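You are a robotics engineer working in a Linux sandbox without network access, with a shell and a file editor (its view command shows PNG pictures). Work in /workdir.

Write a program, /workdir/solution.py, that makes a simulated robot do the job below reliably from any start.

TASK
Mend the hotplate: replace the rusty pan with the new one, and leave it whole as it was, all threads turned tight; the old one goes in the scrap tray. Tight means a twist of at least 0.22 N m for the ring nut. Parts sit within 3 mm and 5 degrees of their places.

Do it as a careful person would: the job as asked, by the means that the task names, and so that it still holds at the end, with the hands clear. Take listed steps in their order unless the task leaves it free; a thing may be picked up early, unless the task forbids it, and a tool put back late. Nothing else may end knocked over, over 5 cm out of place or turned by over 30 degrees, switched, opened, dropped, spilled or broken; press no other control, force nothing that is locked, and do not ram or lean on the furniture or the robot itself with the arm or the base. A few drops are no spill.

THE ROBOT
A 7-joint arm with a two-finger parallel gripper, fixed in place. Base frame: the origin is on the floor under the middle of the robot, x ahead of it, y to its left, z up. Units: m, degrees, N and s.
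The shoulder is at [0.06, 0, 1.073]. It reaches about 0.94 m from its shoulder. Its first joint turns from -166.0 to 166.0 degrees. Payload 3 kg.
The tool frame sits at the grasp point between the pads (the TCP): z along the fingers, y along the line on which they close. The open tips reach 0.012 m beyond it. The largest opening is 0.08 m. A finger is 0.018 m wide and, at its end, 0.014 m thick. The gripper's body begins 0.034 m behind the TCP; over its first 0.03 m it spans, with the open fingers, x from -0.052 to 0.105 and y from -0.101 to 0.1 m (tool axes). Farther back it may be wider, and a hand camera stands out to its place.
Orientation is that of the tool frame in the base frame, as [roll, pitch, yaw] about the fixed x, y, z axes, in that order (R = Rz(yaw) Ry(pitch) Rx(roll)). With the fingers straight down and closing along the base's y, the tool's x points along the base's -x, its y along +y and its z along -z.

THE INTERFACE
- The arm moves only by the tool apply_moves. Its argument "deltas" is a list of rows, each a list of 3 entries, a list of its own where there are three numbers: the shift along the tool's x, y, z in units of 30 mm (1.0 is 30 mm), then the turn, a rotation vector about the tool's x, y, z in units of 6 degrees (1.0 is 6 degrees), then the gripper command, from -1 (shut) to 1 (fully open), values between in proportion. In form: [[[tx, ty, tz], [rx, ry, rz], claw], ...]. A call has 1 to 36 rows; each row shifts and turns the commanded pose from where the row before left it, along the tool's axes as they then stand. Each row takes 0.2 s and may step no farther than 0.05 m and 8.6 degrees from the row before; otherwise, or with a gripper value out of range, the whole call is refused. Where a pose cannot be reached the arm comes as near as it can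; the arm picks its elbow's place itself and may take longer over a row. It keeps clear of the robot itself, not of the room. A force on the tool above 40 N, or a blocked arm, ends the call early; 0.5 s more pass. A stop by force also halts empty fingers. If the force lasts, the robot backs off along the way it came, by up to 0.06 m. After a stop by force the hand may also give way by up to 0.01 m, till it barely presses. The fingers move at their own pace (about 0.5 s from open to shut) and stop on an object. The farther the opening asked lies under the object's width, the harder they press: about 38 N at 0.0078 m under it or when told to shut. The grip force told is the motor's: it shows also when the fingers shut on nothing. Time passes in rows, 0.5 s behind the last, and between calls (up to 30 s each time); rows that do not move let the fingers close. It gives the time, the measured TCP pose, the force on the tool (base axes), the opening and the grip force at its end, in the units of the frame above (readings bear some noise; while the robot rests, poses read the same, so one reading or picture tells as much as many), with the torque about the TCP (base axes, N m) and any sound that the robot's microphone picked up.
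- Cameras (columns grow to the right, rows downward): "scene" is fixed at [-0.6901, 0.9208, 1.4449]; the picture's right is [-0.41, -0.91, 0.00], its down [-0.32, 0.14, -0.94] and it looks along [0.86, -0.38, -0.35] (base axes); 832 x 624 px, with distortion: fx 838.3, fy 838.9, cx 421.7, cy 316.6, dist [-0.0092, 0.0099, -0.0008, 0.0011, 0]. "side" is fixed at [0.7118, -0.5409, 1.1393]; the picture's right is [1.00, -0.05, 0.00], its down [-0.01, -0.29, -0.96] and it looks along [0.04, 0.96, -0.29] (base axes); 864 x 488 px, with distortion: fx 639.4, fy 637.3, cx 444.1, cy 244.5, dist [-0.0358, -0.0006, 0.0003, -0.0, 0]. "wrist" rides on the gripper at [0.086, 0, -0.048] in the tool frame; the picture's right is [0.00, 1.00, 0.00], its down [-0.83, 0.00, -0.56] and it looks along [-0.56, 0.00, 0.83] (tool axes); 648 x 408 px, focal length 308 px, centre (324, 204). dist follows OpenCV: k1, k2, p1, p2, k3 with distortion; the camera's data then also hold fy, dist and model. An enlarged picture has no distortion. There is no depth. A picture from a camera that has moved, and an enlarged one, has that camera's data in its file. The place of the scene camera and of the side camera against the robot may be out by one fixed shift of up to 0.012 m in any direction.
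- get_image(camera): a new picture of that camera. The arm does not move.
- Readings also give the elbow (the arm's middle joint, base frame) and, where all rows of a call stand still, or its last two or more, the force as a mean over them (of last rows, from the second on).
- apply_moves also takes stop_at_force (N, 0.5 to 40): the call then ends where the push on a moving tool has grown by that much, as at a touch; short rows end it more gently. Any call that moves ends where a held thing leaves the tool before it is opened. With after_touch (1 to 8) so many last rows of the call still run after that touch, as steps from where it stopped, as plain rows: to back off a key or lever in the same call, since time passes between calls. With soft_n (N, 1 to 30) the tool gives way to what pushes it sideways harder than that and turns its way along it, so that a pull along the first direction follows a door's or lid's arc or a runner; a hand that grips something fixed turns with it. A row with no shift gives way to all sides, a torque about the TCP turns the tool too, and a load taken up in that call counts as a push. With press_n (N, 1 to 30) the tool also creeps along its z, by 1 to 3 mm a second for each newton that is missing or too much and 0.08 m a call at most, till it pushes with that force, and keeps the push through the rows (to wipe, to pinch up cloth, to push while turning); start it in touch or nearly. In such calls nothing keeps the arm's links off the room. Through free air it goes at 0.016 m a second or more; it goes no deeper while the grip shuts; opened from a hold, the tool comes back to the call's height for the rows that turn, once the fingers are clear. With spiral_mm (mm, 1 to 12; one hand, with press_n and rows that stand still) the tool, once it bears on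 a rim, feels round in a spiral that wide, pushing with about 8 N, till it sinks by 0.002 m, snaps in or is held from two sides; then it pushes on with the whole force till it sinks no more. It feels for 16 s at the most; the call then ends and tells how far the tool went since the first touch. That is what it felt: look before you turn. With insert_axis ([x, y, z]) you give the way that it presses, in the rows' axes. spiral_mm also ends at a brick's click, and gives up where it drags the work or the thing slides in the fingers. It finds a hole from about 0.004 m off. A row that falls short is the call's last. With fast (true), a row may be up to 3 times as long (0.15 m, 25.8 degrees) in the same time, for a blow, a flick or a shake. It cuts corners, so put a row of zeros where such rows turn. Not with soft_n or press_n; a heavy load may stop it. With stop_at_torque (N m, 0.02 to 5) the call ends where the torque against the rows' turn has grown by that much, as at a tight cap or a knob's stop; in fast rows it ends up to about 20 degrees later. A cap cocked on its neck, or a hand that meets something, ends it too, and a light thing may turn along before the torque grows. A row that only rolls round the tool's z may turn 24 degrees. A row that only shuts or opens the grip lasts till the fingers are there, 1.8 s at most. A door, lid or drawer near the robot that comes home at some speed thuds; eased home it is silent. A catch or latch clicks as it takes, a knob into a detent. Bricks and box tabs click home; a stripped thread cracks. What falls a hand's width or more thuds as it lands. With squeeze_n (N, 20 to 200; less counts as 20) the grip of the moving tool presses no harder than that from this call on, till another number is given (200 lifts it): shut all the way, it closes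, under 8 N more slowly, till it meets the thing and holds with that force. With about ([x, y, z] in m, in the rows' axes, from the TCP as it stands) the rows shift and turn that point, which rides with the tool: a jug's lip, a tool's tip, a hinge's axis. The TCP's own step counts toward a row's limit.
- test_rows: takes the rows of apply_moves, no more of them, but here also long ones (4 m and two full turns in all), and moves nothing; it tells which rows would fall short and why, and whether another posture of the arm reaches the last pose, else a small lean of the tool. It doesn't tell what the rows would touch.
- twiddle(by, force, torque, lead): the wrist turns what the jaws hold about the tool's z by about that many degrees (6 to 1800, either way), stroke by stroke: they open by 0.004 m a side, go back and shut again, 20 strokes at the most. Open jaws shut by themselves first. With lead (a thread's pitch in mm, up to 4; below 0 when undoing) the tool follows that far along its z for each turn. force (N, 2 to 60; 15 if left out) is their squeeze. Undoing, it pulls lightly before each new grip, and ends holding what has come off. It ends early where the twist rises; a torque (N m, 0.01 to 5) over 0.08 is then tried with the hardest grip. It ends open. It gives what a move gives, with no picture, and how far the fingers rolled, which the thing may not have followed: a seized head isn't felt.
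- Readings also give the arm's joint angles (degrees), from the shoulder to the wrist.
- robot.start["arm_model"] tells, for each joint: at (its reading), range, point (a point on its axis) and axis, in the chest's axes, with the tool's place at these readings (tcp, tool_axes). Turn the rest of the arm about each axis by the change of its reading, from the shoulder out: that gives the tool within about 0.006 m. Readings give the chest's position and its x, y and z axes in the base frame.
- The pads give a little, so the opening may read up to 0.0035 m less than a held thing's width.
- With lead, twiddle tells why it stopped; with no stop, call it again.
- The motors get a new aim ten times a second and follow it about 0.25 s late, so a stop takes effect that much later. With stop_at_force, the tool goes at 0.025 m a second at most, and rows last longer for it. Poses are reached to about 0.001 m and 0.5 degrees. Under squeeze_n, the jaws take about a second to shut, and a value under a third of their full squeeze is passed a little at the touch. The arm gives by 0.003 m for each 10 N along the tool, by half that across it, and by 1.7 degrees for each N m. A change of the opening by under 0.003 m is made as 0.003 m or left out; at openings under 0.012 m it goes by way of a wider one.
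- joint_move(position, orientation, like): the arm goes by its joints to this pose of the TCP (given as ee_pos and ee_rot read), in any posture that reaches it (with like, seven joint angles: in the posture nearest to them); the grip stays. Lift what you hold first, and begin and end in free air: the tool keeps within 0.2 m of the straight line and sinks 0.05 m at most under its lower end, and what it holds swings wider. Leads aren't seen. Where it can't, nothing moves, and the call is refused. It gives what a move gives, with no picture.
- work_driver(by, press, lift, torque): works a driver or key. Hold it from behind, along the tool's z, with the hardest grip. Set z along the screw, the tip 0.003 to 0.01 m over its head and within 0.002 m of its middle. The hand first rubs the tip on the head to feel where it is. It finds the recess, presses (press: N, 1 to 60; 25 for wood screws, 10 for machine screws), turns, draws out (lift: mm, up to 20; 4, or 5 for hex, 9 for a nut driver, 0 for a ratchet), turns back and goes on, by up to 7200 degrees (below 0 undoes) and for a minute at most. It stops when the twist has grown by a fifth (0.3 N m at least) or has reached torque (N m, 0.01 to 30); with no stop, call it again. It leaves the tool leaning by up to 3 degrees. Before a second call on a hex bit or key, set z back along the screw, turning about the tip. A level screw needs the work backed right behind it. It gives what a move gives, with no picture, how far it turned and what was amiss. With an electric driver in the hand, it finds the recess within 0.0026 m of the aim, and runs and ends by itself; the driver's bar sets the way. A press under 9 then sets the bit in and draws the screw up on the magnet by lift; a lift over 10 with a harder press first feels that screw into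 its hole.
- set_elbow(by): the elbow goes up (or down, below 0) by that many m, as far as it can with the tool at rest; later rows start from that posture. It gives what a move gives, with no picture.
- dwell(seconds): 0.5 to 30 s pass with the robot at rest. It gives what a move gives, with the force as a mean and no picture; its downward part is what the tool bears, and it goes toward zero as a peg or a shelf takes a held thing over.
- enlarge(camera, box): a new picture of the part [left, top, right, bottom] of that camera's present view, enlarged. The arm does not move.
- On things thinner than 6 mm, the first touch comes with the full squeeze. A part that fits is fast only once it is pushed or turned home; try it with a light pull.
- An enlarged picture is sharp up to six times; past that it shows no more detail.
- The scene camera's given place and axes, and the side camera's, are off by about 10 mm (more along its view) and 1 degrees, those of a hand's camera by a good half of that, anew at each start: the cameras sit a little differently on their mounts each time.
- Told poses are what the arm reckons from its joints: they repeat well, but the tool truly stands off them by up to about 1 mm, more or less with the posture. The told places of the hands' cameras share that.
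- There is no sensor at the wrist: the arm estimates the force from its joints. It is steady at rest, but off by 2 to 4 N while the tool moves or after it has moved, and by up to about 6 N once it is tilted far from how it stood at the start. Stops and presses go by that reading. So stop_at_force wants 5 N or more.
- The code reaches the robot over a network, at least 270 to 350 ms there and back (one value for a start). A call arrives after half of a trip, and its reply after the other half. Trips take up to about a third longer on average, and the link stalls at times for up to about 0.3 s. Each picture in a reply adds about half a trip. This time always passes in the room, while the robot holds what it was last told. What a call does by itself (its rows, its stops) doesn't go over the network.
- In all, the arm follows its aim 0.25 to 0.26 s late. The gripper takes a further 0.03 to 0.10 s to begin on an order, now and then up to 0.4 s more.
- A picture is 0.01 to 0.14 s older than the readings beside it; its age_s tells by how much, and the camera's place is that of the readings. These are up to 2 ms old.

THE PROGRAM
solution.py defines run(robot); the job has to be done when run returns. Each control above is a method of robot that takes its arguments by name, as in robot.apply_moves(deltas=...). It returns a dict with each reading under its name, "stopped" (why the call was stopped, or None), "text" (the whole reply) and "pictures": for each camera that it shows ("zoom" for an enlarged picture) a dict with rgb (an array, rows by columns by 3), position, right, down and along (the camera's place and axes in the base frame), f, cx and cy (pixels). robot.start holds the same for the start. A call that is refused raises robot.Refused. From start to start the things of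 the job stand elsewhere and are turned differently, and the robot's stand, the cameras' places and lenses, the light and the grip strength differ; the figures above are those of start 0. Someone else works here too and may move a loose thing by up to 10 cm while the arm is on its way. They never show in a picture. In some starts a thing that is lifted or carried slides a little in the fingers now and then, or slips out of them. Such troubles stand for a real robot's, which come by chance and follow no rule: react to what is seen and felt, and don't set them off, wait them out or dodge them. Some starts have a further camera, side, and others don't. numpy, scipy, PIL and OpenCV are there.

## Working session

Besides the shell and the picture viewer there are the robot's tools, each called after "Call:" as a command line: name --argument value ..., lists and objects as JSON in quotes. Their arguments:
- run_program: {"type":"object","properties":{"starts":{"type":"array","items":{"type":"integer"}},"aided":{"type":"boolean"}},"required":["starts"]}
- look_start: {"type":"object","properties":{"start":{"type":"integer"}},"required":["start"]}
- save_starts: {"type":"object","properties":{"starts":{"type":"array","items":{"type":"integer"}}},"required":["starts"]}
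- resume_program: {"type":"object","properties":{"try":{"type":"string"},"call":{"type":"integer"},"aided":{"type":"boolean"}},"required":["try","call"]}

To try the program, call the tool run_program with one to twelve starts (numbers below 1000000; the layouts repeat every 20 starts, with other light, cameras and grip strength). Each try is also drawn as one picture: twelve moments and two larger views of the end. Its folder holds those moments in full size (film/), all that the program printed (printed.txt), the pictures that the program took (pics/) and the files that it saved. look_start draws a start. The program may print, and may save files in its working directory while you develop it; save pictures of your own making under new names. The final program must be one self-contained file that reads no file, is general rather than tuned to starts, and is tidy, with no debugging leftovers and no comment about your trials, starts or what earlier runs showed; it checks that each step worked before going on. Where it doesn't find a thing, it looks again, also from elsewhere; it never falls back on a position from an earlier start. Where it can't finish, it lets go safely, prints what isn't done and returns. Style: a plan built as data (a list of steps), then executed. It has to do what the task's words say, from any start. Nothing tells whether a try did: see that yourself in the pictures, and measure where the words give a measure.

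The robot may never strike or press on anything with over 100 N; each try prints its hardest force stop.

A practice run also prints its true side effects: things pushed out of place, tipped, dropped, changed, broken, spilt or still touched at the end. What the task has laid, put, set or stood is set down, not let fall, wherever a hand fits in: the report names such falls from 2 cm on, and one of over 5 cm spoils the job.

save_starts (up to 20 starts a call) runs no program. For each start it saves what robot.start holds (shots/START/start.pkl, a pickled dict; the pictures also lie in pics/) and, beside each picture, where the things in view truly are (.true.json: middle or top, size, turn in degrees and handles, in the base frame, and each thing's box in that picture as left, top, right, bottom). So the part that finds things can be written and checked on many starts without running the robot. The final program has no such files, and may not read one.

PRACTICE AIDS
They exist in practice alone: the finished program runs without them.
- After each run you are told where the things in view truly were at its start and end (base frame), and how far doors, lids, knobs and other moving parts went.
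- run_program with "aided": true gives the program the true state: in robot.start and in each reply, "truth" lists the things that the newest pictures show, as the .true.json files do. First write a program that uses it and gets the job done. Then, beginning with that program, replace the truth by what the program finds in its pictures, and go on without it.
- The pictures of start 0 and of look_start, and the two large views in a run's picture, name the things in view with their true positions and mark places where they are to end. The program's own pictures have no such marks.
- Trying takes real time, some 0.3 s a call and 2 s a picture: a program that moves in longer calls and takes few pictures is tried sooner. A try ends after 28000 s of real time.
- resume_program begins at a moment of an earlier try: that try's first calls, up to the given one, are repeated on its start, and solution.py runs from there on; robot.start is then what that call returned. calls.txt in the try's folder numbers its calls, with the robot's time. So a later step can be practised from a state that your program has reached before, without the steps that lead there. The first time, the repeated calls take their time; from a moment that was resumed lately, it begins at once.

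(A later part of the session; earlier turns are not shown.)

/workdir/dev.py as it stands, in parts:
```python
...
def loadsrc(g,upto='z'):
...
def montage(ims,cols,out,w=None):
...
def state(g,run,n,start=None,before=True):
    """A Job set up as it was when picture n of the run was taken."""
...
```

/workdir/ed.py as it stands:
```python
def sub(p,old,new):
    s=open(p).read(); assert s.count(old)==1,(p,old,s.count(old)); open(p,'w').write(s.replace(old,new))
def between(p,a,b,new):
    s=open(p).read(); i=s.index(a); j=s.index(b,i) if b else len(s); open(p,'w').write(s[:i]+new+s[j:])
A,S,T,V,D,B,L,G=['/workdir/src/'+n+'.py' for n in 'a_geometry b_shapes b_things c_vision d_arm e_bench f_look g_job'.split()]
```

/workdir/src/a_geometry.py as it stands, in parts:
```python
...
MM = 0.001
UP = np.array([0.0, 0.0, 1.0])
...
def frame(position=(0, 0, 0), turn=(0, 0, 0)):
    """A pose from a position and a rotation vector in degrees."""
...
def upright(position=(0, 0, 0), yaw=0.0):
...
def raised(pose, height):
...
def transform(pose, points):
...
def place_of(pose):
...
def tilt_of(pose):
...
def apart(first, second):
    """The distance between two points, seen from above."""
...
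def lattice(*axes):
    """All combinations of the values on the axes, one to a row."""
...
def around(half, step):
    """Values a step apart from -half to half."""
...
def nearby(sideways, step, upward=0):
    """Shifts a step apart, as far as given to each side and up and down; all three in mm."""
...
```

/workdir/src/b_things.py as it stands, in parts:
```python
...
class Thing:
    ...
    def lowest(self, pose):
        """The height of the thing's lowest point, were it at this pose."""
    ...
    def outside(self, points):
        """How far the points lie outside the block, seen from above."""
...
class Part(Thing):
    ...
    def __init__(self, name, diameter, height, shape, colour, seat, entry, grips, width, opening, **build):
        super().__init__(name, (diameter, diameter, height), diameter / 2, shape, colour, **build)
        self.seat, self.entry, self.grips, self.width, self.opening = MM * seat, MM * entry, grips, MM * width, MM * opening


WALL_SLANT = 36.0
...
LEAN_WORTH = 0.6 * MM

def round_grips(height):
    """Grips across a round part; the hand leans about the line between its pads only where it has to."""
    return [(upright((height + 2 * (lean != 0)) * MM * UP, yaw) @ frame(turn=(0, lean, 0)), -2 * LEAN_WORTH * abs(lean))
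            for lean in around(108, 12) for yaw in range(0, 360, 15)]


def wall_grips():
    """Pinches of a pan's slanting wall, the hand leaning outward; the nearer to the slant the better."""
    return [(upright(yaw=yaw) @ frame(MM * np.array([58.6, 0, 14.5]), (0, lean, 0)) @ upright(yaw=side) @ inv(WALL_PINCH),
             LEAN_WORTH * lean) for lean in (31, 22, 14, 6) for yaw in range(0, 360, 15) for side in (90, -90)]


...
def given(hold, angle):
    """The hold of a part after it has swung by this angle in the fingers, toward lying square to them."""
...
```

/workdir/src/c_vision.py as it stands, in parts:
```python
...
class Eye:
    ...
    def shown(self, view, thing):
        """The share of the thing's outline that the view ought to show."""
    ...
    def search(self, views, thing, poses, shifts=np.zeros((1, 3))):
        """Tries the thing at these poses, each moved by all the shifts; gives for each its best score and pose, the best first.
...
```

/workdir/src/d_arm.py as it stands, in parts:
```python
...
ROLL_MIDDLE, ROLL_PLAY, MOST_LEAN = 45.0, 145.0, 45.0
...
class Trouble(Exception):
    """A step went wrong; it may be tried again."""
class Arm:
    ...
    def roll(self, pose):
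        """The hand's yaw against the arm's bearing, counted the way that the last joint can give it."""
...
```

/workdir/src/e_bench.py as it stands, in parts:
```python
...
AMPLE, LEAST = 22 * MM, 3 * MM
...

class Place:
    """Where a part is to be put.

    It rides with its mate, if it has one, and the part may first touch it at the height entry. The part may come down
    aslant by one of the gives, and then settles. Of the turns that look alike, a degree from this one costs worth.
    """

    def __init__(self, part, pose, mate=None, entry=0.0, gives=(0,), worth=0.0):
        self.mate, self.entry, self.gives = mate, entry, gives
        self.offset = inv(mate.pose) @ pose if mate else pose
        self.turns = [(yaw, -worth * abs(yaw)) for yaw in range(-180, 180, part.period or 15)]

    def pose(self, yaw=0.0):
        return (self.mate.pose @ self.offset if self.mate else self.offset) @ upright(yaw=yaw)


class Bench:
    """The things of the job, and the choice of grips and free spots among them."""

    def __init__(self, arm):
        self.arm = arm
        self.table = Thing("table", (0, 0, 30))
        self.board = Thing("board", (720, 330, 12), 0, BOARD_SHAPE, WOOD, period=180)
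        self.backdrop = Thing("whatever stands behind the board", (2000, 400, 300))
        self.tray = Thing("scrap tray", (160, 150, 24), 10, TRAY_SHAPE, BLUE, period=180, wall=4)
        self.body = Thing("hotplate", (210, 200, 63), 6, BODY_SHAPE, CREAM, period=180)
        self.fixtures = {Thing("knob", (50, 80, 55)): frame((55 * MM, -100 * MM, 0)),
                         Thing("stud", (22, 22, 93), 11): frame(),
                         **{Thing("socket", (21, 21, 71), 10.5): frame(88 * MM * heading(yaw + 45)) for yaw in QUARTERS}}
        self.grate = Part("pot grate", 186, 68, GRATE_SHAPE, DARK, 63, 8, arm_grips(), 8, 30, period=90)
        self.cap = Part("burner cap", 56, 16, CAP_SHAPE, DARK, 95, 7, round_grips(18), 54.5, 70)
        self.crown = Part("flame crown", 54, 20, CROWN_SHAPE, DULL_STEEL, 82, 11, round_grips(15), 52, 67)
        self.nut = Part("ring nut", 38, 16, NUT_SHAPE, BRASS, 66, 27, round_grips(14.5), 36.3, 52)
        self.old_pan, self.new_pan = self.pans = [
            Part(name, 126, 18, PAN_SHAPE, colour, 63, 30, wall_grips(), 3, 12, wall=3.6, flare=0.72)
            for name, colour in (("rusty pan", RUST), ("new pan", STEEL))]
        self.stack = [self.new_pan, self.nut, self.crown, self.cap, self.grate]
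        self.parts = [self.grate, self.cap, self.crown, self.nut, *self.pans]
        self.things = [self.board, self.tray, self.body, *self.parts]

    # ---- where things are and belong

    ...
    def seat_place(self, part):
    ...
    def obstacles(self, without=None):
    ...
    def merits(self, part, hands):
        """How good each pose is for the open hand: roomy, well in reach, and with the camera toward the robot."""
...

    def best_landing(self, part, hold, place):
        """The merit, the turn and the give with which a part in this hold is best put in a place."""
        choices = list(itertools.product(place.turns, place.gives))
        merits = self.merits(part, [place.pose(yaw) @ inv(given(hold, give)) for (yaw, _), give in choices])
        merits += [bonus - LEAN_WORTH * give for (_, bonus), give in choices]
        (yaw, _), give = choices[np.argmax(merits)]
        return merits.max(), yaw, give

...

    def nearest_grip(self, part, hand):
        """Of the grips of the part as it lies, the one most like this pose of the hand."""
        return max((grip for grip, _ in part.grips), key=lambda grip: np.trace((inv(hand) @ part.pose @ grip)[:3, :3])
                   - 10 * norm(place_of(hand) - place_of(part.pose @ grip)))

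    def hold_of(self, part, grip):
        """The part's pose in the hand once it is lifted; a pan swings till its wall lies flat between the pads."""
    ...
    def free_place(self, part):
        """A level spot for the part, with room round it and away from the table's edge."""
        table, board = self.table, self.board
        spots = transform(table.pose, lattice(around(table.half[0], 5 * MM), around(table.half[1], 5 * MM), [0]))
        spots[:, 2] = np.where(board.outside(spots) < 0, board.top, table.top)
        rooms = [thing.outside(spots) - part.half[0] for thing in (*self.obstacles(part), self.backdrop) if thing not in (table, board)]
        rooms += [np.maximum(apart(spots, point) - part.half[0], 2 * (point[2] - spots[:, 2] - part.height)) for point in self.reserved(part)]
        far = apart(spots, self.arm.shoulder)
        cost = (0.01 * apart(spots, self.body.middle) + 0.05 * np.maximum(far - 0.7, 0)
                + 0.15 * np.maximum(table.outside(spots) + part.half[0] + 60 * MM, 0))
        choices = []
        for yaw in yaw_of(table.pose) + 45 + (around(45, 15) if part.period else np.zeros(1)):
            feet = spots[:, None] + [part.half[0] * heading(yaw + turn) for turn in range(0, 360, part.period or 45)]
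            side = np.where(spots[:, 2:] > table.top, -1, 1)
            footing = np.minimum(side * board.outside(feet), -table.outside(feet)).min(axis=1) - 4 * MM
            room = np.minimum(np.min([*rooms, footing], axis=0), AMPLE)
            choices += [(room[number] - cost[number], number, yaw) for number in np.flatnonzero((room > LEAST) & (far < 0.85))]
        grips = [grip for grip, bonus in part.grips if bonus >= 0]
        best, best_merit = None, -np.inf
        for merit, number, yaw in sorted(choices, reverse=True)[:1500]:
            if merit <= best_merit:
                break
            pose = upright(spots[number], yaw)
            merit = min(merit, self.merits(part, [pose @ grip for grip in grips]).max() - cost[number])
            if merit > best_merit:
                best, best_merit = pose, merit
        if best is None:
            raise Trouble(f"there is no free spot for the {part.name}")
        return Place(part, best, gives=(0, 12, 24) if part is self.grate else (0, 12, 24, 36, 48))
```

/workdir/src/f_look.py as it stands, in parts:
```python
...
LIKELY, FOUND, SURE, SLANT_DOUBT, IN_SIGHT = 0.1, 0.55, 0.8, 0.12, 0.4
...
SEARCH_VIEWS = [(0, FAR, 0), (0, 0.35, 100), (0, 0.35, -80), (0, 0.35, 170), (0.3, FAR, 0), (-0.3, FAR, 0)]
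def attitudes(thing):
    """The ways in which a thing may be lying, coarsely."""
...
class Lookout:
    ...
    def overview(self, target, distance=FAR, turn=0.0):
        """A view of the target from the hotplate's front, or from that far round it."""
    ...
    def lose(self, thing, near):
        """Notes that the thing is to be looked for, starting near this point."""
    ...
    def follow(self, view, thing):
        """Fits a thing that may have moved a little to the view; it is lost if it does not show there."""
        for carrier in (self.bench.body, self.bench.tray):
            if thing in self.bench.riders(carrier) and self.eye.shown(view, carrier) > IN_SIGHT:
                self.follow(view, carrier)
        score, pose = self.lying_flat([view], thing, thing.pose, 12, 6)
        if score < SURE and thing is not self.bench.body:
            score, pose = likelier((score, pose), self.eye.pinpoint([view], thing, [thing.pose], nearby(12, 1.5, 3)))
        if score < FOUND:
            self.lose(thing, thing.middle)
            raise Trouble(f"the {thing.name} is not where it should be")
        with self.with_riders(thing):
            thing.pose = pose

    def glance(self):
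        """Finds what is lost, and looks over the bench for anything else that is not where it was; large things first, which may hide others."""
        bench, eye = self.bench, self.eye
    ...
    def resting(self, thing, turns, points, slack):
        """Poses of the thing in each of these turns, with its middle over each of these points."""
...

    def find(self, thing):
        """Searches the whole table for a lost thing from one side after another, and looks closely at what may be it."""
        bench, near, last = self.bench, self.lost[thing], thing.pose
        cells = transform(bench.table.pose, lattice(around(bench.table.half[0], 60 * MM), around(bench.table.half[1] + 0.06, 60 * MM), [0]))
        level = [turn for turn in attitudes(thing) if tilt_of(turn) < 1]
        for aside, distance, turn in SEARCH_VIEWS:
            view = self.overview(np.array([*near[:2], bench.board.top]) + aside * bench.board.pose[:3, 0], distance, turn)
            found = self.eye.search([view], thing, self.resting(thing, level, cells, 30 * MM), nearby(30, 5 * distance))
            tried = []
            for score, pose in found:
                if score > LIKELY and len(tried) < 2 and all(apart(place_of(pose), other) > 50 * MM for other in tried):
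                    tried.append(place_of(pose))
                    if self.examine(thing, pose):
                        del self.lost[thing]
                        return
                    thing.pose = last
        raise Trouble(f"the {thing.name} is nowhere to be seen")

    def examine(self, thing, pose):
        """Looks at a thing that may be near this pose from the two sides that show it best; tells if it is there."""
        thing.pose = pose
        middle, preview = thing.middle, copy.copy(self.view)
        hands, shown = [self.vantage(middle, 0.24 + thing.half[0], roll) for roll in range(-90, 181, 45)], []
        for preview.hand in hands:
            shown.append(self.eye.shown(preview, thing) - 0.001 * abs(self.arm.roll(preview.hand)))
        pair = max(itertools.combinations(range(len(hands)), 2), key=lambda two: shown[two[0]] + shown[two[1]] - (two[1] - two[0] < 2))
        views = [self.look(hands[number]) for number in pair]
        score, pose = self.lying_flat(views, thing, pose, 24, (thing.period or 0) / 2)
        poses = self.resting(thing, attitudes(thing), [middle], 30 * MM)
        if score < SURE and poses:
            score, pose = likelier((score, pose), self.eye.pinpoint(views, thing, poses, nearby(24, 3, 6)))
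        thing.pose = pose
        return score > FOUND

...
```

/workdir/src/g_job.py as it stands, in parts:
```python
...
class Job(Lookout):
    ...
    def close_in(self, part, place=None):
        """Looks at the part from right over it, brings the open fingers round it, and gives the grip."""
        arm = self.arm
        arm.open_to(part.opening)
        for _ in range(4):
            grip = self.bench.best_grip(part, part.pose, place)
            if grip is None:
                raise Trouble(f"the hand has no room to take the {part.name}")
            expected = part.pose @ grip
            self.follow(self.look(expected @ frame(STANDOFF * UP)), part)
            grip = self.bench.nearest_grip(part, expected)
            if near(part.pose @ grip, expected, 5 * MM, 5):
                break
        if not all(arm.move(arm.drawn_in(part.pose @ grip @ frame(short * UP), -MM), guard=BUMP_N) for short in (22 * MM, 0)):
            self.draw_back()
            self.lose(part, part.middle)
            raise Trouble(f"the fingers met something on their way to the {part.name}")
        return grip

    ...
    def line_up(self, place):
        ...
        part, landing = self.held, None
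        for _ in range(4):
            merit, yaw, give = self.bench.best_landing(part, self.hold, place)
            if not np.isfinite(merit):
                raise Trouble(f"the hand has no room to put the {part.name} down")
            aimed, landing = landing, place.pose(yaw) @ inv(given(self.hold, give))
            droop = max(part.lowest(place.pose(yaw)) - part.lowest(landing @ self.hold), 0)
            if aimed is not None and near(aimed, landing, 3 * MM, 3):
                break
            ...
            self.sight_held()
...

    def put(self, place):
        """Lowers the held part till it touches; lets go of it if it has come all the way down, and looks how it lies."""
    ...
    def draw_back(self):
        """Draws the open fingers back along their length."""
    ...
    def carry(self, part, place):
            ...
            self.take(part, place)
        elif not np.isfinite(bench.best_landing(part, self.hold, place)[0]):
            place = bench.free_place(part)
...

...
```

```bash
cd /workdir; grep -v 'sound?' runs/026_start5/log.txt | awk '$1>815' | grep -E 'DROPPED|TROUBLE|examine|LOSE|stop\[|STEP' | grep -v twiddle | sed 's/  */ /g' | cut -c1-150 | head -22; echo; grep -v 'sound?' runs/026_start7/log.txt | awk '$1>228 && $1<290' | sed 's/  */ /g' | cut -c1-150; echo;  grep -v 'sound?' runs/026_start7/log.txt | awk '$1>418 && $1<470' | sed 's/  */ /g' | cut -c1-150; echo;  grep -v 'sound?' runs/026_start7/log.txt | awk '$1>783 && $1<900' | sed 's/  */ /g' | cut -c1-150
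```

```text
 819.3 STEP[396] fit new pan
 844.2 DROPPED at [615.1 388.8 895.5]
 847.8 TROUBLE in line_up dropped on purpose
 849.1 v72 LOSE new pan
 867.7 v75 examine new pan False flat 0.28 at [564.1 348. 813.4] tilt 179.6 ERR [-110.9 19. -28.6] cpu 3
 889.3 v77 examine new pan False flat 0.24 at [719.7 364.2 792.6] tilt 44.1 ERR [ 44.7 35.2 -49.4] cpu 4
 913.0 v80 examine new pan False flat 0.00 at [330.5 509.6 756.4] tilt 0.0 ERR [-344.5 180.6 -85.6] cpu 2
 928.3 v82 examine new pan True flat 0.38 at [675.6 329.5 842.8] tilt 29.2 ERR [0.6 0.5 0.8] cpu 5
 937.6 STEP[445] fit new pan
 987.7 STEP[475] fit ring nut
1007.9 DROPPED at [632.1 357.4 889.2]
1011.8 TROUBLE in line_up dropped on purpose
1013.1 v90 LOSE ring nut
1031.7 v93 examine ring nut True flat 0.95 at [571.1 389.2 818.4] tilt 0.0 ERR [0.1 0.2 0.4] cpu 1
1036.5 STEP[502] fit ring nut
1056.3 DROPPED at [637.1 353.4 885.3]
1059.8 TROUBLE in line_up dropped on purpose
1061.1 v95 LOSE ring nut
1080.0 v98 examine ring nut True flat 0.93 at [631.1 357.8 821.4] tilt 0.0 ERR [ 0.1 -0.2 0.4] cpu 1
1084.8 STEP[529] fit ring nut
1099.1 v100 LOSE ring nut
1099.1 TROUBLE in close_in the fingers met something on their way to the ring nut

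 246.2 v26 glance tray 0.93/0.93 hotplate 0.92/0.88 grate 0.93/1.00 cap 0.95/1.00 crown 0.39/0.17 nut 0.00/0.14 pan 0.95/0.83 pan 0.95/1.00
 246.2 STEP[102] set_aside pot grate
 254.4 slanted 0.96 at [368.3 540.1 778.8] tilt 6.6 ERR [0.3 0.1 0.8]
 254.4 v27 follow pot grate score 0.96 shown 0.99 at [368.3 540.1 778.8] tilt 6.6 ERR [0.3 0.1 0.8]
 259.4 gripped at tilt 7 roll 4 off [ 0.4 0.2 -0.4]
 262.8 taken gap 7.7 force 44.1
 267.3 v28 held pot grate True score 0.93 shown 0.70 at [276.4 609.9 803.4] tilt 0.4 ERR [ 0.4 -0.1 0.4] changed [-0.3 0.3 -0.2] 0.4
 267.3 lined up tilt 0 roll 21 droop 0.0
 272.2 stop[117] apply_moves stopped in row 1: the force on the tool passed its l [-0.5 0.1 -3. ] gap 0.0079
 272.2 let go, off [-0.5 -0.1 0.6]
 277.4 v29 follow pot grate score 0.96 shown 0.99 at [276.2 610.2 769.1] tilt 0.0 ERR [0.2 0.2 0.1]
 285.5 v30 glance tray 0.92/1.00 hotplate 0.92/0.88 grate 0.94/0.97 cap 0.96/1.00 crown 0.40/0.17 nut 0.00/0.14 pan 0.95/0.83 pan 0.96/1.00
 285.5 STEP[126] set_aside burner cap

 418.4 v44 examine flame crown True flat 0.87 at [725.4 174.5 760.4] tilt 0.0 ERR [ 0.4 -0.5 0.4] cpu 0
 424.0 v45 glance tray 0.91/1.00 hotplate 0.91/0.97 grate 0.95/0.96 cap 0.98/1.00 crown 0.87/1.00 nut 0.94/0.82 pan 0.91/0.88 pan 0.95/0.87
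 424.0 STEP[206] set_aside flame crown
 433.5 v46 follow flame crown score 0.85 shown 1.00 at [724.8 174.7 760.6] tilt 0.0 ERR [-0.2 -0.3 0.6]
 440.9 v46 LOSE flame crown
 440.9 TROUBLE in close_in the fingers met something on their way to the flame crown
 464.0 v49 examine flame crown True flat 0.88 at [723. 174.3 760.3] tilt 0.0 ERR [-0. -0.7 0.3] cpu 0
 469.2 v50 glance tray 0.92/1.00 hotplate 0.91/0.97 grate 0.95/0.96 cap 0.98/1.00 crown 0.86/1.00 nut 0.95/0.82 pan 0.92/0.88 pan 0.96/0.86
 469.2 STEP[229] set_aside flame crown

 787.9 v65 glance tray 0.91/1.00 hotplate 0.91/1.00 grate 0.94/0.96 cap 0.98/1.00 crown 0.91/1.00 nut 0.85/1.00 pan 0.90/1.00 pan 0.96/1.00
 787.9 STEP[364] fit new pan
 795.5 v66 follow new pan score 0.86 shown 1.00 at [738.9 157.6 756. ] tilt 0.0 ERR [-0.1 -0.4 -0. ]
 803.2 v66 LOSE new pan
 803.2 TROUBLE in close_in the fingers met something on their way to the new pan
 821.7 v69 examine new pan True flat 0.88 at [738.8 157.4 756. ] tilt 0.0 ERR [-0.2 -0.6 -0. ] cpu 1
 827.2 v70 glance tray 0.92/1.00 hotplate 0.92/1.00 grate 0.94/0.96 cap 0.98/1.00 crown 0.17/1.00 nut 0.85/1.00 pan 0.91/1.00 pan 0.96/1.00
 827.2 v70 LOSE flame crown
 846.8 v73 examine flame crown True flat 0.92 at [794.1 57.1 756.7] tilt 0.0 ERR [ 0.1 -0.9 -0.3] cpu 1
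 852.3 v74 glance tray 0.91/1.00 hotplate 0.92/1.00 grate 0.94/0.96 cap 0.98/1.00 crown 0.91/1.00 nut 0.84/1.00 pan 0.91/1.00 pan 0.95/1.00
 852.3 STEP[398] fit new pan
 861.9 v75 follow new pan score 0.91 shown 1.00 at [738.6 157.5 756. ] tilt 0.0 ERR [-0.4 -0.5 0. ]
 866.5 gripped at tilt 22 roll 124 off [-0.6 -0.1 0.6]
 870.0 taken gap 2.2 force 43.8
 877.9 v76 held new pan True score 0.85 shown 0.87 at [608.1 281.2 884.3] tilt 2.5 ERR [0.1 0.2 0.3] changed [-1.1 -1.1 0.7] 2.4
 877.9 v76 follow hotplate score 0.92 shown 0.58 at [608.2 282. 778.3] tilt 0.0 ERR [ 0.2 1. -14.7]
 877.9 lined up tilt 34 roll 11 droop 0.0
 885.1 let go, off [-0.3 -0.2 0. ]
 890.4 v77 follow hotplate score 0.92 shown 0.76 at [608.6 281.6 778.2] tilt 0.0 ERR [ 0.6 0.6 -14.8]
 890.4 v77 follow new pan score 0.86 shown 0.91 at [608. 281.8 818.9] tilt 0.0 ERR [ 0. -0.2 -0.1]
 897.3 v78 glance tray 0.91/1.00 hotplate 0.92/0.98 grate 0.94/0.96 cap 0.98/1.00 crown 0.90/1.00 nut 0.87/1.00 pan 0.92/1.00 pan 0.94/0.94
 897.3 STEP[423] fit ring nut
```

```bash
cd /workdir; grep -v 'sound?' runs/026_start3/log.txt | awk '$1>1000' | sed 's/  */ /g' | cut -c1-150 | head -40; python - <<'E'
from dev import *
ims=[cv2.imread('runs/026_start3/v%03d.png'%n) for n in (81,82,95,96)]
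montage(ims,2,'/tmp/a.png')
E
```

```text
1001.8 stop[438] twiddle the twist at the wrist rose to the torque asked for [ 0.1 -0.2 1.5] gap 0.0578
1001.8 twiddle 390.0 the twist at the wrist rose to the torque asked for [0.06, 0.06, 0.03] [0.5028, 0.362, 0.8257]
1014.0 stop[439] twiddle the twist at the wrist rose to the torque asked for [-0.5 -0.1 0.6] gap 0.0566
1014.0 twiddle 1.0 the twist at the wrist rose to the torque asked for [0.12, -0.1, -0.01] [0.5028, 0.3622, 0.8256]
1019.2 v78 follow hotplate score 0.87 shown 0.69 at [502. 362. 777.9] tilt 0.0 ERR [ -1. 1. -15.1]
1019.2 v78 follow ring nut score 0.94 shown 0.75 at [502.5 361.9 820.3] tilt 0.0 ERR [-0.5 -0.1 -0.7]
1026.3 v79 glance tray 0.97/1.00 hotplate 0.90/0.97 grate 0.72/1.00 cap 0.98/1.00 crown 0.90/1.00 nut 0.91/0.82 pan 0.88/1.00 pan 0.91/0.87
1026.3 STEP[448] fit flame crown
1034.7 v80 follow flame crown score 0.94 shown 1.00 at [206.8 650.3 744.6] tilt 0.0 ERR [-1.2 -0.7 -0.4]
1039.4 gripped at tilt 1 roll 29 off [ 0.1 0.3 -0.1]
1043.5 taken gap 51.9 force 34.8
1050.4 DROPPED at [502.6 362.5 889.8]
1054.1 TROUBLE in line_up dropped on purpose
1055.4 v80 LOSE flame crown
1073.6 slanted 0.91 at [649.8 145.2 750.2] tilt 1.3 ERR [ 171.8 -244.8 -88.8]
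1073.6 v83 examine flame crown True flat 0.64 at [649.8 145.2 750.2] tilt 1.3 ERR [ 171.8 -244.8 -88.8] cpu 2
1081.5 v84 glance tray 0.97/1.00 hotplate 0.89/0.97 grate 0.69/1.00 cap 0.97/1.00 crown 0.57/0.24 nut 0.90/0.82 pan 0.89/1.00 pan 0.89/0.87
1081.5 STEP[475] set_aside burner cap
1092.5 v85 follow burner cap score 0.98 shown 1.00 at [648.9 145.2 753.8] tilt 0.0 ERR [-1.1 1.2 -1.2]
1097.2 gripped at tilt 1 roll 2 off [-0. 0.2 0.3]
1101.3 taken gap 54.9 force 34.7
1110.5 v86 held burner cap True score 0.93 shown 0.78 at [637.5 226.2 789.7] tilt 0.9 ERR [-0.5 1.2 -0.3] changed [0.4 0.2 0.4] 0.8
1110.5 lined up tilt 1 roll 114 droop 0.0
1115.9 let go, off [ 0.9 -0.5 0.2]
1121.5 v87 follow burner cap score 0.98 shown 1.00 at [638.8 226.2 754.1] tilt 0.0 ERR [-1.2 1.2 -0.9]
1131.0 v88 glance tray 0.97/1.00 hotplate 0.89/0.97 grate 0.71/1.00 cap 0.98/1.00 crown 0.00/0.85 nut 0.89/0.82 pan 0.89/1.00 pan 0.89/0.87
1131.0 v88 LOSE flame crown
1147.7 slanted 0.60 at [639.6 226.2 748.9] tilt 10.1 ERR [ 161.6 -163.8 -90.1]
1147.7 v91 examine flame crown False flat 0.50 at [637.2 224.1 755.7] tilt 0.0 ERR [ 159.2 -165.9 -83.3] cpu 3
1162.9 slanted 0.43 at [487.3 250.9 757.1] tilt 29.3 ERR [ 9.3 -139.1 -81.9]
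1162.9 v93 examine flame crown False flat 0.31 at [487.3 250.9 757.1] tilt 29.3 ERR [ 9.3 -139.1 -81.9] cpu 3
1189.2 slanted 0.48 at [552.9 376.2 823. ] tilt 61.2 ERR [ 74.9 -13.8 -16. ]
1189.2 v96 examine flame crown False flat 0.36 at [552.9 376.2 823. ] tilt 61.2 ERR [ 74.9 -13.8 -16. ] cpu 5
1203.2 slanted 0.52 at [542.9 350.4 847. ] tilt 51.8 ERR [ 64.9 -39.6 8. ]
1203.2 v98 examine flame crown False flat 0.34 at [542.9 350.4 847. ] tilt 51.8 ERR [ 64.9 -39.6 8. ] cpu 5
1227.6 slanted 0.74 at [640.8 225.6 747.2] tilt 15.1 ERR [ 162.8 -164.4 -91.8]
1227.6 v101 examine flame crown True flat 0.61 at [640.8 225.6 747.2] tilt 15.1 ERR [ 162.8 -164.4 -91.8] cpu 3
1235.7 v102 glance tray 0.97/1.00 hotplate 0.90/0.97 grate 0.74/1.00 cap 0.98/0.95 crown 0.46/0.20 nut 0.90/0.82 pan 0.89/1.00 pan 0.90/0.87
1235.7 STEP[545] set_aside burner cap
1244.9 v103 follow burner cap score 0.98 shown 0.99 at [639. 225.8 753.8] tilt 0.0 ERR [-1. 0.8 -1.2]
```

View /tmp/a.png

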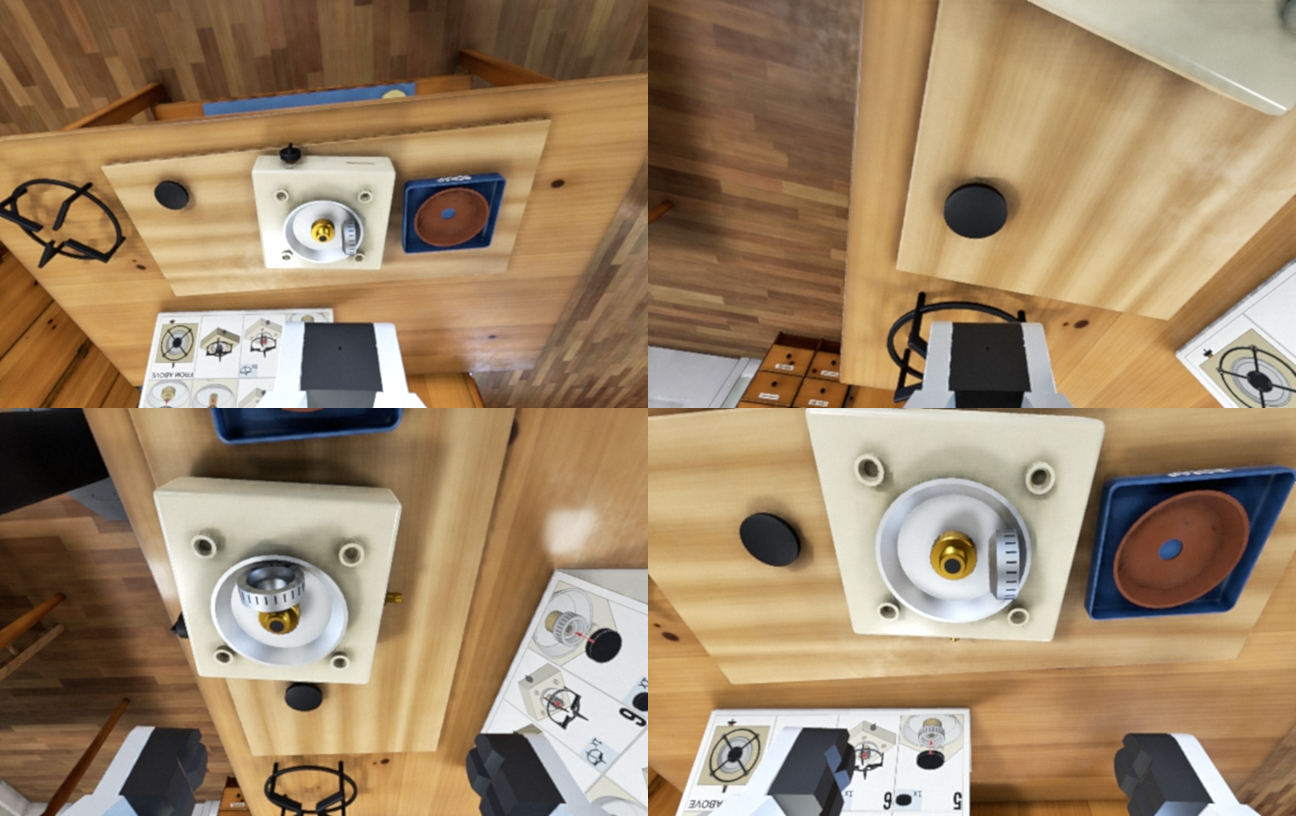

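```bash
cd /workdir; export OMP_NUM_THREADS=1 OPENBLAS_NUM_THREADS=1; grep -v 'sound?' runs/026_start7/log.txt | awk '$1>895' | sed 's/  */ /g' | cut -c1-150 | head -8; cat > t12.py <<'E'
from dev import *
loadsrc(globals())
np.set_printoptions(precision=1,suppress=True,linewidth=200)
J,d,N=state(globals(),'runs/026_start7',78); b=J.bench; part=b.nut
print(part.pose[:3]*[1,1,1,1000], 'clear',[(t.name,round(float(t.outside(part.middle))/MM)) for t in b.obstacles(part)])
m=b.merits(part,[part.pose@g for g,_ in part.grips]); print(np.isfinite(m).sum())
for k in np.argsort(-m)[:14]:
    g=part.grips[k][0]; h=part.pose@g
    print('%.1f lean %.0f tilt %.0f roll %.0f'%(m[k]/MM,tilt_of(g),tilt_of(h),J.arm.roll(h)), b.best_landing(part,inv(g),b.free_place(part)))
for n in (64,):
    J,d,N=state(globals(),'runs/026_start7',66); b=J.bench
    print([(t.name,t.middle/MM) for t in b.things if t.pose is not None]); print(d['hand'][:3]*[1,1,1,1000])
ims=[cv2.imread('runs/026_start7/v%03d.png'%n) for n in (59,65,66,67)]
montage(ims,2,'/tmp/a.png')
E
python t12.py
```

```text
 897.3 v78 glance tray 0.91/1.00 hotplate 0.92/0.98 grate 0.94/0.96 cap 0.98/1.00 crown 0.90/1.00 nut 0.87/1.00 pan 0.92/1.00 pan 0.94/0.94
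 897.3 STEP[423] fit ring nut
 912.7 slanted 0.93 at [411.6 333.7 766.5] tilt 90.4 ERR [ 0.6 -0.3 0.5]
 912.7 v79 follow ring nut score 0.93 shown 1.00 at [411.6 333.7 766.5] tilt 90.4 ERR [ 0.6 -0.3 0.5]
 912.7 TROUBLE in close_in the hand has no room to take the ring nut
 926.9 v80 glance tray 0.91/1.00 hotplate 0.91/0.98 grate 0.94/0.96 cap 0.98/1.00 crown 0.92/1.00 nut 0.87/1.00 pan 0.90/1.00 pan 0.91/0.94
 926.9 STEP[435] fit ring nut
 929.9 TROUBLE in close_in the hand has no room to take the ring nut
[[  0.3  -0.6   0.7 406.1]
 [ -0.4   0.6   0.7 327.9]
 [ -0.9  -0.5  -0.  766.1]] clear [('table', -89), ('board', -51), ('scrap tray', 32), ('hotplate', 69), ('pot grate', 215), ('burner cap', 382), ('flame crown', 445), ('rusty pan', 53), ('new pan', 140), ('knob', 203), ('stud', 193), ('socket', 279), ('socket', 192), ('socket', 109), ('socket', 229)]
4
7.6 lean 96 tilt 15 roll 2 (np.float64(-inf), -180, 0)
4.0 lean 96 tilt 15 roll 182 (np.float64(-inf), -180, 0)
-19.3 lean 84 tilt 16 roll 181 (np.float64(-0.020413728605968334), 90, 48)
-31.1 lean 84 tilt 16 roll 1 (np.float64(-inf), -180, 0)
-inf lean 108 tilt 89 roll 200 (np.float64(-inf), -180, 0)
-inf lean 108 tilt 75 roll 196 (np.float64(-inf), -180, 0)
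-inf lean 108 tilt 61 roll 192 (np.float64(-inf), -180, 0)
-inf lean 108 tilt 47 roll 189 (np.float64(-inf), -180, 0)
-inf lean 108 tilt 34 roll 186 (np.float64(-inf), -180, 0)
-inf lean 108 tilt 22 roll 184 (np.float64(-inf), -180, 0)
-inf lean 108 tilt 17 roll 181 (np.float64(-inf), -180, 0)
-inf lean 108 tilt 23 roll 179 (np.float64(-inf), -180, 0)
-inf lean 108 tilt 145 roll 117 (np.float64(-inf), -180, 0)
-inf lean 108 tilt 156 roll 76 (np.float64(-inf), -180, 0)
[('board', array([605.6, 296.9, 740.8])), ('scrap tray', array([447.2, 450.8, 758.7])), ('hotplate', array([608.8, 281.6, 778.1])), ('pot grate', array([276.2, 610.2, 769.1])), ('burner cap', array([706.7,  48.7, 754.8])), ('flame crown', array([826.8,  85. , 757.2])), ('ring nut', array([411.8, 333.5, 765.9])), ('rusty pan', array([445. , 444.4, 760.2])), ('new pan', array([740.4, 156.7, 755.9]))]
[[  1.   -0.2   0.1 763.9]
 [  0.3   0.9  -0.4  77.1]
 [  0.    0.4   0.9 825.1]]
```

View /tmp/a.png

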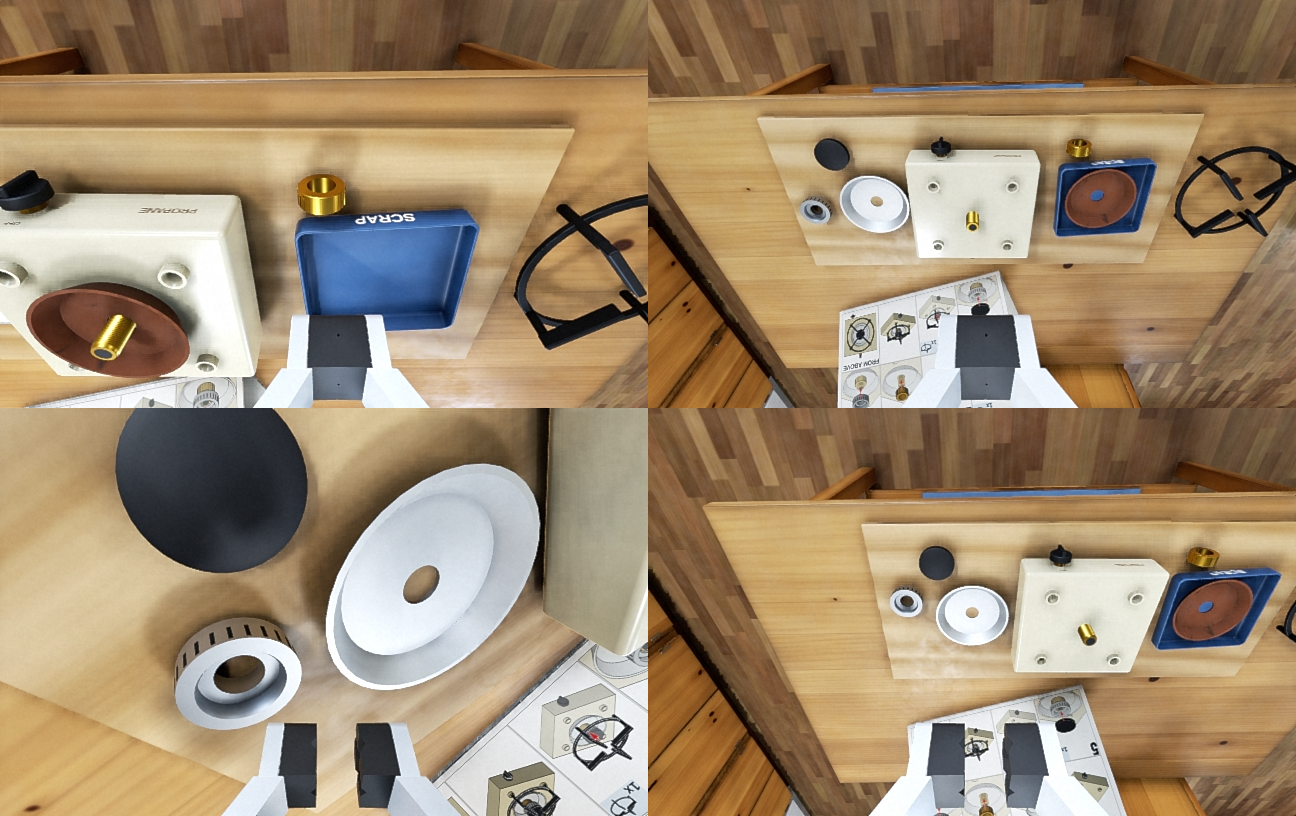

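```bash
cd /workdir; export OMP_NUM_THREADS=1 OPENBLAS_NUM_THREADS=1; cp -r src old/src_027; python - <<'E'
from ed import *
between(T,'def round_grips','def wall_grips','''def round_grips(band, rise):
    """Grips across a round part's band at this height, the TCP standing rise mm back from it.

    The hand leans about the line between its pads, or takes a shallow hold, only where it has to.
    """
    return [(upright(band * MM * UP, yaw) @ frame(turn=(0, lean, 0)) @ frame((rise + more) * MM * UP),
             -2 * LEAN_WORTH * abs(lean) - 2 * MM * more)
            for lean in range(-168, 181, 12) for more in (0, 4 * np.cos(np.radians(2 * lean))) for yaw in range(0, 360, 15)]


''')
sub(B,'round_grips(18)','round_grips(11, 7)')
sub(B,'round_grips(15)','round_grips(12, 3)')
sub(B,'round_grips(14.5)','round_grips(8, 6.5)')
between(B,'class Place:','class Bench','''class Place:
    """Where a part is to be put.

    It rides with its mate, if it has one, and the part may first touch it at the height entry. The part may come down
    aslant by one of the gives, and then settles. Of the turns that look alike, a degree from this one costs worth.
    """

    def __init__(self, part, pose, mate=None, entry=0.0, gives=(0,), worth=0.0):
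        self.part, self.mate, self.entry, self.gives = part, mate, entry, gives
        self.offset = inv(mate.pose) @ pose if mate else pose
        self.turns = [(yaw, -worth * abs(yaw)) for yaw in range(-180, 180, part.period or 15)]

    def pose(self, yaw=0.0):
        return (self.mate.pose @ self.offset if self.mate else self.offset) @ upright(yaw=yaw)

    def release(self, hold, give):
        """The hand's pose in the place's frame as it lets go, and by how much the part touches sooner.

        A wide part swings flat in the fingers as it is lowered. A small one is let go where it touches.
        """
        hand = inv(given(hold, give))
        droop = max(self.part.lowest(np.eye(4)) - self.part.lowest(hand @ hold), 0)
        return (hand, droop) if self.part.wide else (raised(hand, droop), 0.0)


''')
sub(T,'''MM * width, MM * opening
''','''MM * width, MM * opening
        self.wide = diameter > 2 * opening
''')
between(B,'    def best_landing','    def nearest_grip','''    def best_landing(self, hold, place):
        """The merit, the hand's pose and the droop of the best way to put a part in this hold in its place."""
        releases = {give: place.release(hold, give) for give in place.gives if abs(tilt_of(hold) - give) < MOST_LEAN or not give}
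        choices = [(bonus - LEAN_WORTH * give, place.pose(yaw) @ hand, droop)
                   for yaw, bonus in place.turns for give, (hand, droop) in releases.items()]
        bonuses, hands, droops = zip(*choices)
        merits = self.merits(place.part, hands) + bonuses
        return merits.max(), hands[np.argmax(merits)], droops[np.argmax(merits)]

    def best_grip(self, part, pose, place=None):
        """The best grip of the part at this pose that can also put it in the place; None if there is none."""
        hands = [pose @ grip for grip, _ in part.grips]
        merits = self.merits(part, hands) + [bonus for _, bonus in part.grips]
        for number, bump in itertools.product(np.flatnonzero(np.isfinite(merits)), self.bumps):
            merits[number] -= AMPLE * near(hands[number], bump, 3 * MM, 20)
        best, best_merit = None, -np.inf
        for number in np.argsort(-merits)[:80]:
            if merits[number] + AMPLE + 4 * MM <= best_merit:
                break
            grip = part.grips[number][0]
            merit = merits[number] + (self.best_landing(self.hold_of(part, grip), place)[0] if place else AMPLE + 4 * MM)
            if merit > best_merit:
                best, best_merit = grip, merit
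        return best

''')
sub(B,'''        self.things = [self.board, self.tray, self.body, *self.parts]
''','''        self.things = [self.board, self.tray, self.body, *self.parts]
        self.bumps = []
''')
sub(B,'''    """The things of the job, and the choice of grips and free spots among them."""''','''    """The things of the job, and the choice of grips and free spots among them. bumps are poses that the hand could not get to."""''')
sub(B,"gives=(0, 12, 24) if part is self.grate else (0, 12, 24, 36, 48))","gives=range(0, 49 if part in self.pans else 25 if part.wide else 109, 12))")
sub(G,'''            merit, yaw, give = self.bench.best_landing(part, self.hold, place)
            if not np.isfinite(merit):
                raise Trouble(f"the hand has no room to put the {part.name} down")
            aimed, landing = landing, place.pose(yaw) @ inv(given(self.hold, give))
            droop = max(part.lowest(place.pose(yaw)) - part.lowest(landing @ self.hold), 0)
''','''            aimed, (merit, landing, droop) = landing, self.bench.best_landing(self.hold, place)
            if not np.isfinite(merit):
                raise Trouble(f"the hand has no room to put the {part.name} down")
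''')
sub(G,"bench.best_landing(part, self.hold, place)[0]","bench.best_landing(self.hold, place)[0]")
sub(G,'''            self.draw_back()
            self.lose(part, part.middle)
''','''            self.bench.bumps.append(part.pose @ grip)
            self.draw_back()
            self.lose(part, part.middle)
''')
between(L,'    def find(self, thing):','    def examine','''    def find(self, thing):
        """Searches the whole table for a lost thing from one side after another, and looks closely at what may be it."""
        bench, near, last, tried = self.bench, self.lost[thing], thing.pose, []
        cells = transform(bench.table.pose, lattice(around(bench.table.half[0], 60 * MM), around(bench.table.half[1] + 0.06, 60 * MM), [0]))
        level = [turn for turn in attitudes(thing) if tilt_of(turn) < 1]
        aslant = [turn for turn in attitudes(thing) if round(tilt_of(turn)) in (30, 60, 90, 180) and not thing.period]
        poses = self.resting(thing, level, cells, 30 * MM) + self.resting(thing, aslant, cells[apart(cells, near) < 0.14], 30 * MM)
        for aside, distance, turn in SEARCH_VIEWS:
            view = self.overview(np.array([*near[:2], bench.board.top]) + aside * bench.board.pose[:3, 0], distance, turn)
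            most = len(tried) + 2
            for score, pose in self.eye.search([view], thing, poses, nearby(30, 5 * distance)):
                middle = transform(pose, thing.height / 2 * UP)
                if score > LIKELY and len(tried) < most and all(apart(middle, other) > 20 * MM for other in tried):
                    tried.append(middle)
                    if self.examine(thing, pose):
                        del self.lost[thing]
                        return
                    thing.pose = last
        raise Trouble(f"the {thing.name} is nowhere to be seen")

''')
sub(L,'''        thing.pose = pose
        return score > FOUND

    def sight_held''','''        thing.pose = pose
        return score > FOUND and max(self.eye.shown(view, thing) for view in views) > IN_SIGHT

    def sight_held''')
E
cat > t12.py <<'E'
from dev import *
loadsrc(globals())
np.set_printoptions(precision=1,suppress=True,linewidth=200)
def rep(J,part,place):
    b=J.bench; t=time.time(); g=b.best_grip(part,part.pose,place)
    if g is None: print(' none %.1fs'%(time.time()-t)); return
    h=part.pose@g; m,l,dr=b.best_landing(b.hold_of(part,g),place)
    print(' grip lean %.0f z %.1f tilt %.0f roll %.0f merit %.1f | landing merit %.1f tilt %.0f part tilt %.0f droop %.1f  %.1fs'%(tilt_of(g),g[2,3]/MM,tilt_of(h),J.arm.roll(h),b.merits(part,[h])[0]/MM,m/MM,tilt_of(l),tilt_of(l@b.hold_of(part,g)),dr/MM,time.time()-t))
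J,d,N=state(globals(),'runs/026_start7',78); b=J.bench
rep(J,b.nut,b.seat_place(b.nut)); rep(J,b.nut,b.free_place(b.nut))
for p in (b.cap,b.crown):
    rep(J,p,b.free_place(p)); p.pose=p.pose@frame(p.height*UP,(180,0,0)); rep(J,p,b.free_place(p))
J,d,N=state(globals(),'runs/026_start5',99); b=J.bench
for k in range(3):
    rep(J,b.nut,b.seat_place(b.nut)); b.bumps.append(b.nut.pose@b.best_grip(b.nut,b.nut.pose,b.seat_place(b.nut)))
J,d,N=state(globals(),'runs/026_start3',81); b=J.bench; thing=b.crown; near_=J.lost[thing]
cells = transform(b.table.pose, lattice(around(b.table.half[0], 60 * MM), around(b.table.half[1] + 0.06, 60 * MM), [0]))
level = [turn for turn in attitudes(thing) if tilt_of(turn) < 1]
aslant = [turn for turn in attitudes(thing) if round(tilt_of(turn)) in (30, 60, 90, 180) and not thing.period]
t=time.time()
poses = J.resting(thing, level, cells, 30 * MM) + J.resting(thing, aslant, cells[apart(cells, near_) < 0.14], 30 * MM)
f=J.eye.search([J.view],thing,poses,nearby(30,5*.55)); print(len(poses),time.time()-t)
for s,p in f[:12]: print('%.2f'%s,transform(p,thing.height/2*UP)/MM,'%.0f'%tilt_of(p))
print(d['truth'].get('flame crown'))
E
python t12.py
```

```text
 none 0.1s
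 grip lean 72 z 10.0 tilt 24 roll 179 merit 3.7 | landing merit -3.9 tilt 24 part tilt 48 droop 0.0  0.5s
 grip lean 0 z 18.0 tilt 0 roll -4 merit 25.9 | landing merit 23.5 tilt 0 part tilt 0 droop 0.0  0.2s
 none 0.1s
 grip lean 0 z 15.0 tilt 0 roll -4 merit 25.9 | landing merit 23.5 tilt 0 part tilt 0 droop 0.0  0.2s
 none 0.1s
 grip lean 12 z 17.9 tilt 12 roll -62 merit -5.9 | landing merit 18.9 tilt 12 part tilt 0 droop 0.0  0.1s
 grip lean 12 z 17.9 tilt 12 roll 118 merit -7.0 | landing merit 18.9 tilt 12 part tilt 0 droop 0.0  0.1s
 grip lean 0 z 14.5 tilt 0 roll 73 merit -30.2 | landing merit 18.5 tilt 0 part tilt 0 droop 0.0  0.1s
1663 4.73594856262207
0.76 [640.2 146.6 756.4] 0
0.75 [473.7 399.7 835.3] 60
0.75 [461.9 384.4 840.2] 90
0.75 [457.2 385.9 840.2] 90
0.75 [470.9 396.9 839. ] 60
0.75 [464.2 271.2 761.5] 90
0.74 [473.7 391.4 839. ] 60
0.74 [468.2 385.9 836.4] 90
0.74 [458.7 268.5 773.5] 90
0.74 [459.9 388.7 836.4] 90
0.74 [461.9 384.4 836.4] 90
0.73 [456.4 384.4 839. ] 60
{'name': 'flame crown', 'centre': [0.478, 0.39, 0.839], 'size': [0.052, 0.052, 0.02], 'yaw': 44.0, 'tilt': 90, 'foot_top_z': [0.803, 0.875]}
```

```bash
cd /workdir; export OMP_NUM_THREADS=1 OPENBLAS_NUM_THREADS=1; cat > t13.py <<'E'
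from dev import *
loadsrc(globals())
np.set_printoptions(precision=1,suppress=True,linewidth=200)
J,d,N=state(globals(),'runs/026_start7',78); b=J.bench
part=b.cap; part.pose=part.pose@frame(part.height*UP,(180,0,0)); place=b.free_place(part)
m=b.merits(part,[part.pose@g for g,_ in part.grips]); print(np.isfinite(m).sum()); mb=m+[x for _,x in part.grips]
for k in np.argsort(-mb)[:100:8]:
    g=part.grips[k][0]; h=part.pose@g
    print('%.1f lean %.0f tilt %.0f roll %.0f'%(m[k]/MM,tilt_of(g),tilt_of(h),J.arm.roll(h)), b.best_landing(inv(g),place)[0])
E
python t13.py
```

```text
150
14.3 lean 156 tilt 24 roll 11 -inf
12.2 lean 156 tilt 24 roll 116 -inf
10.9 lean 156 tilt 24 roll -34 -inf
25.8 lean 168 tilt 12 roll 11 -inf
8.3 lean 156 tilt 24 roll -4 -inf
23.1 lean 168 tilt 12 roll 146 -inf
5.9 lean 156 tilt 24 roll -64 -inf
16.8 lean 168 tilt 12 roll -64 -inf
15.7 lean 168 tilt 12 roll 116 -inf
21.1 lean 180 tilt 0 roll 146 -inf
13.4 lean 168 tilt 12 roll 71 -inf
25.6 lean 180 tilt 0 roll -19 -inf
22.8 lean 180 tilt 0 roll 161 -inf
```

```bash
cd /workdir; export OMP_NUM_THREADS=1 OPENBLAS_NUM_THREADS=1; python - <<'E'
from ed import *
sub(T,'for lean in range(-168, 181, 12) for more','for lean in around(108, 12) for more')
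sub(B,"gives=range(0, 49 if part in self.pans else 25 if part.wide else 109, 12))","gives=range(0, 25 if part is self.grate else 61, 12))")
sub(B,"for give in place.gives if abs(tilt_of(hold) - give) < MOST_LEAN or not give}","for give in place.gives if give < tilt_of(hold) + 12}")
sub(L,"(30, 60, 90, 180)","(30, 60, 90)")
E
cat > t14.py <<'E'
from dev import *
loadsrc(globals())
import re
np.set_printoptions(precision=1,suppress=True,linewidth=200)
out=[]
for run in sorted(glob.glob('runs/023_*')+glob.glob('runs/026_*')):
    ns=sorted({int(x) for x in re.findall(r'v(\d+) (?:follow|held)',open(run+'/log.txt').read())})
    for n in ns:
        J,d,N=state(globals(),run,n); b=J.bench
        for t in b.things[1:]:
            if t.pose is None: continue
            sh=J.eye.shown(J.view,t)
            if sh>0.6:
                s=J.eye.search([J.view],t,[t.pose],nearby(6,1.5))[0][0]; tr=d['truth'].get(t.name)
                out.append((s,run[5:],n,t.name,round(sh,2),round(float(apart(t.middle,np.array(tr['centre'])))/MM,1) if tr else None, round(norm(t.middle-place_of(d['hand']))/MM)))
print(len(out))
for o in sorted(out)[:45]: print('%.2f'%o[0],*o[1:])
E
python t14.py
```

```text
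676
0.00 026_start3 125 flame crown 0.73 244.5 110
0.00 026_start3 126 flame crown 0.98 244.5 121
0.00 026_start3 140 flame crown 0.72 225.5 107
0.00 026_start3 141 flame crown 0.96 225.5 118
0.00 026_start3 148 flame crown 0.73 232.0 109
0.00 026_start3 149 flame crown 0.81 232.0 122
0.00 026_start3 157 flame crown 0.8 226.7 123
0.00 026_start3 164 flame crown 0.73 233.8 98
0.00 026_start3 165 flame crown 0.74 234.6 114
0.00 026_start3 173 flame crown 0.88 226.4 122
0.00 026_start3 180 flame crown 0.72 238.1 113
0.00 026_start3 181 flame crown 0.79 238.1 126
0.27 026_start7 66 flame crown 0.78 45.9 93
0.46 026_start3 51 pot grate 0.67 0.7 741
0.56 026_start3 54 new pan 1.0 9.5 109
0.63 023_start12 63 hotplate 0.63 2.3 111
0.63 023_start12 60 hotplate 0.74 2.3 110
0.64 026_start3 35 new pan 0.71 9.5 248
0.70 026_start3 134 flame crown 0.79 1.2 65
0.70 023_start13 52 hotplate 0.63 2.4 112
0.71 023_start17 48 new pan 0.87 0.8 66
0.71 023_start17 47 new pan 0.87 0.7 72
0.72 026_start3 78 new pan 0.87 1.6 66
0.73 023_start13 48 new pan 0.87 0.3 74
0.74 023_start17 45 new pan 0.87 0.7 72
0.74 023_start13 56 new pan 0.69 0.8 84
0.74 026_start3 44 rusty pan 0.88 1.2 69
0.75 023_start12 52 new pan 0.87 5.6 69
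0.75 023_start13 49 hotplate 0.8 2.4 109
0.76 026_start3 67 pot grate 0.61 0.7 546
0.76 023_start17 56 new pan 0.79 0.8 101
0.76 023_start17 44 new pan 0.8 1.3 70
0.76 023_start12 52 hotplate 0.73 6.6 109
0.77 023_start13 49 rusty pan 0.68 1.1 246
0.78 023_start17 59 new pan 0.64 0.8 103
0.78 026_start3 78 ring nut 0.81 0.7 60
0.78 023_start13 57 new pan 0.81 0.8 101
0.79 026_start3 78 hotplate 0.67 1.9 107
0.79 023_start13 51 rusty pan 0.64 1.1 165
0.79 023_start17 48 hotplate 0.67 1.7 107
0.80 023_start13 46 ring nut 0.79 0.7 67
0.80 026_start5 145 new pan 0.9 0.8 74
0.80 023_start12 54 hotplate 0.73 6.6 110
0.80 026_start2 68 flame crown 0.91 0.8 65
0.80 023_start12 55 new pan 0.82 6.1 71
```

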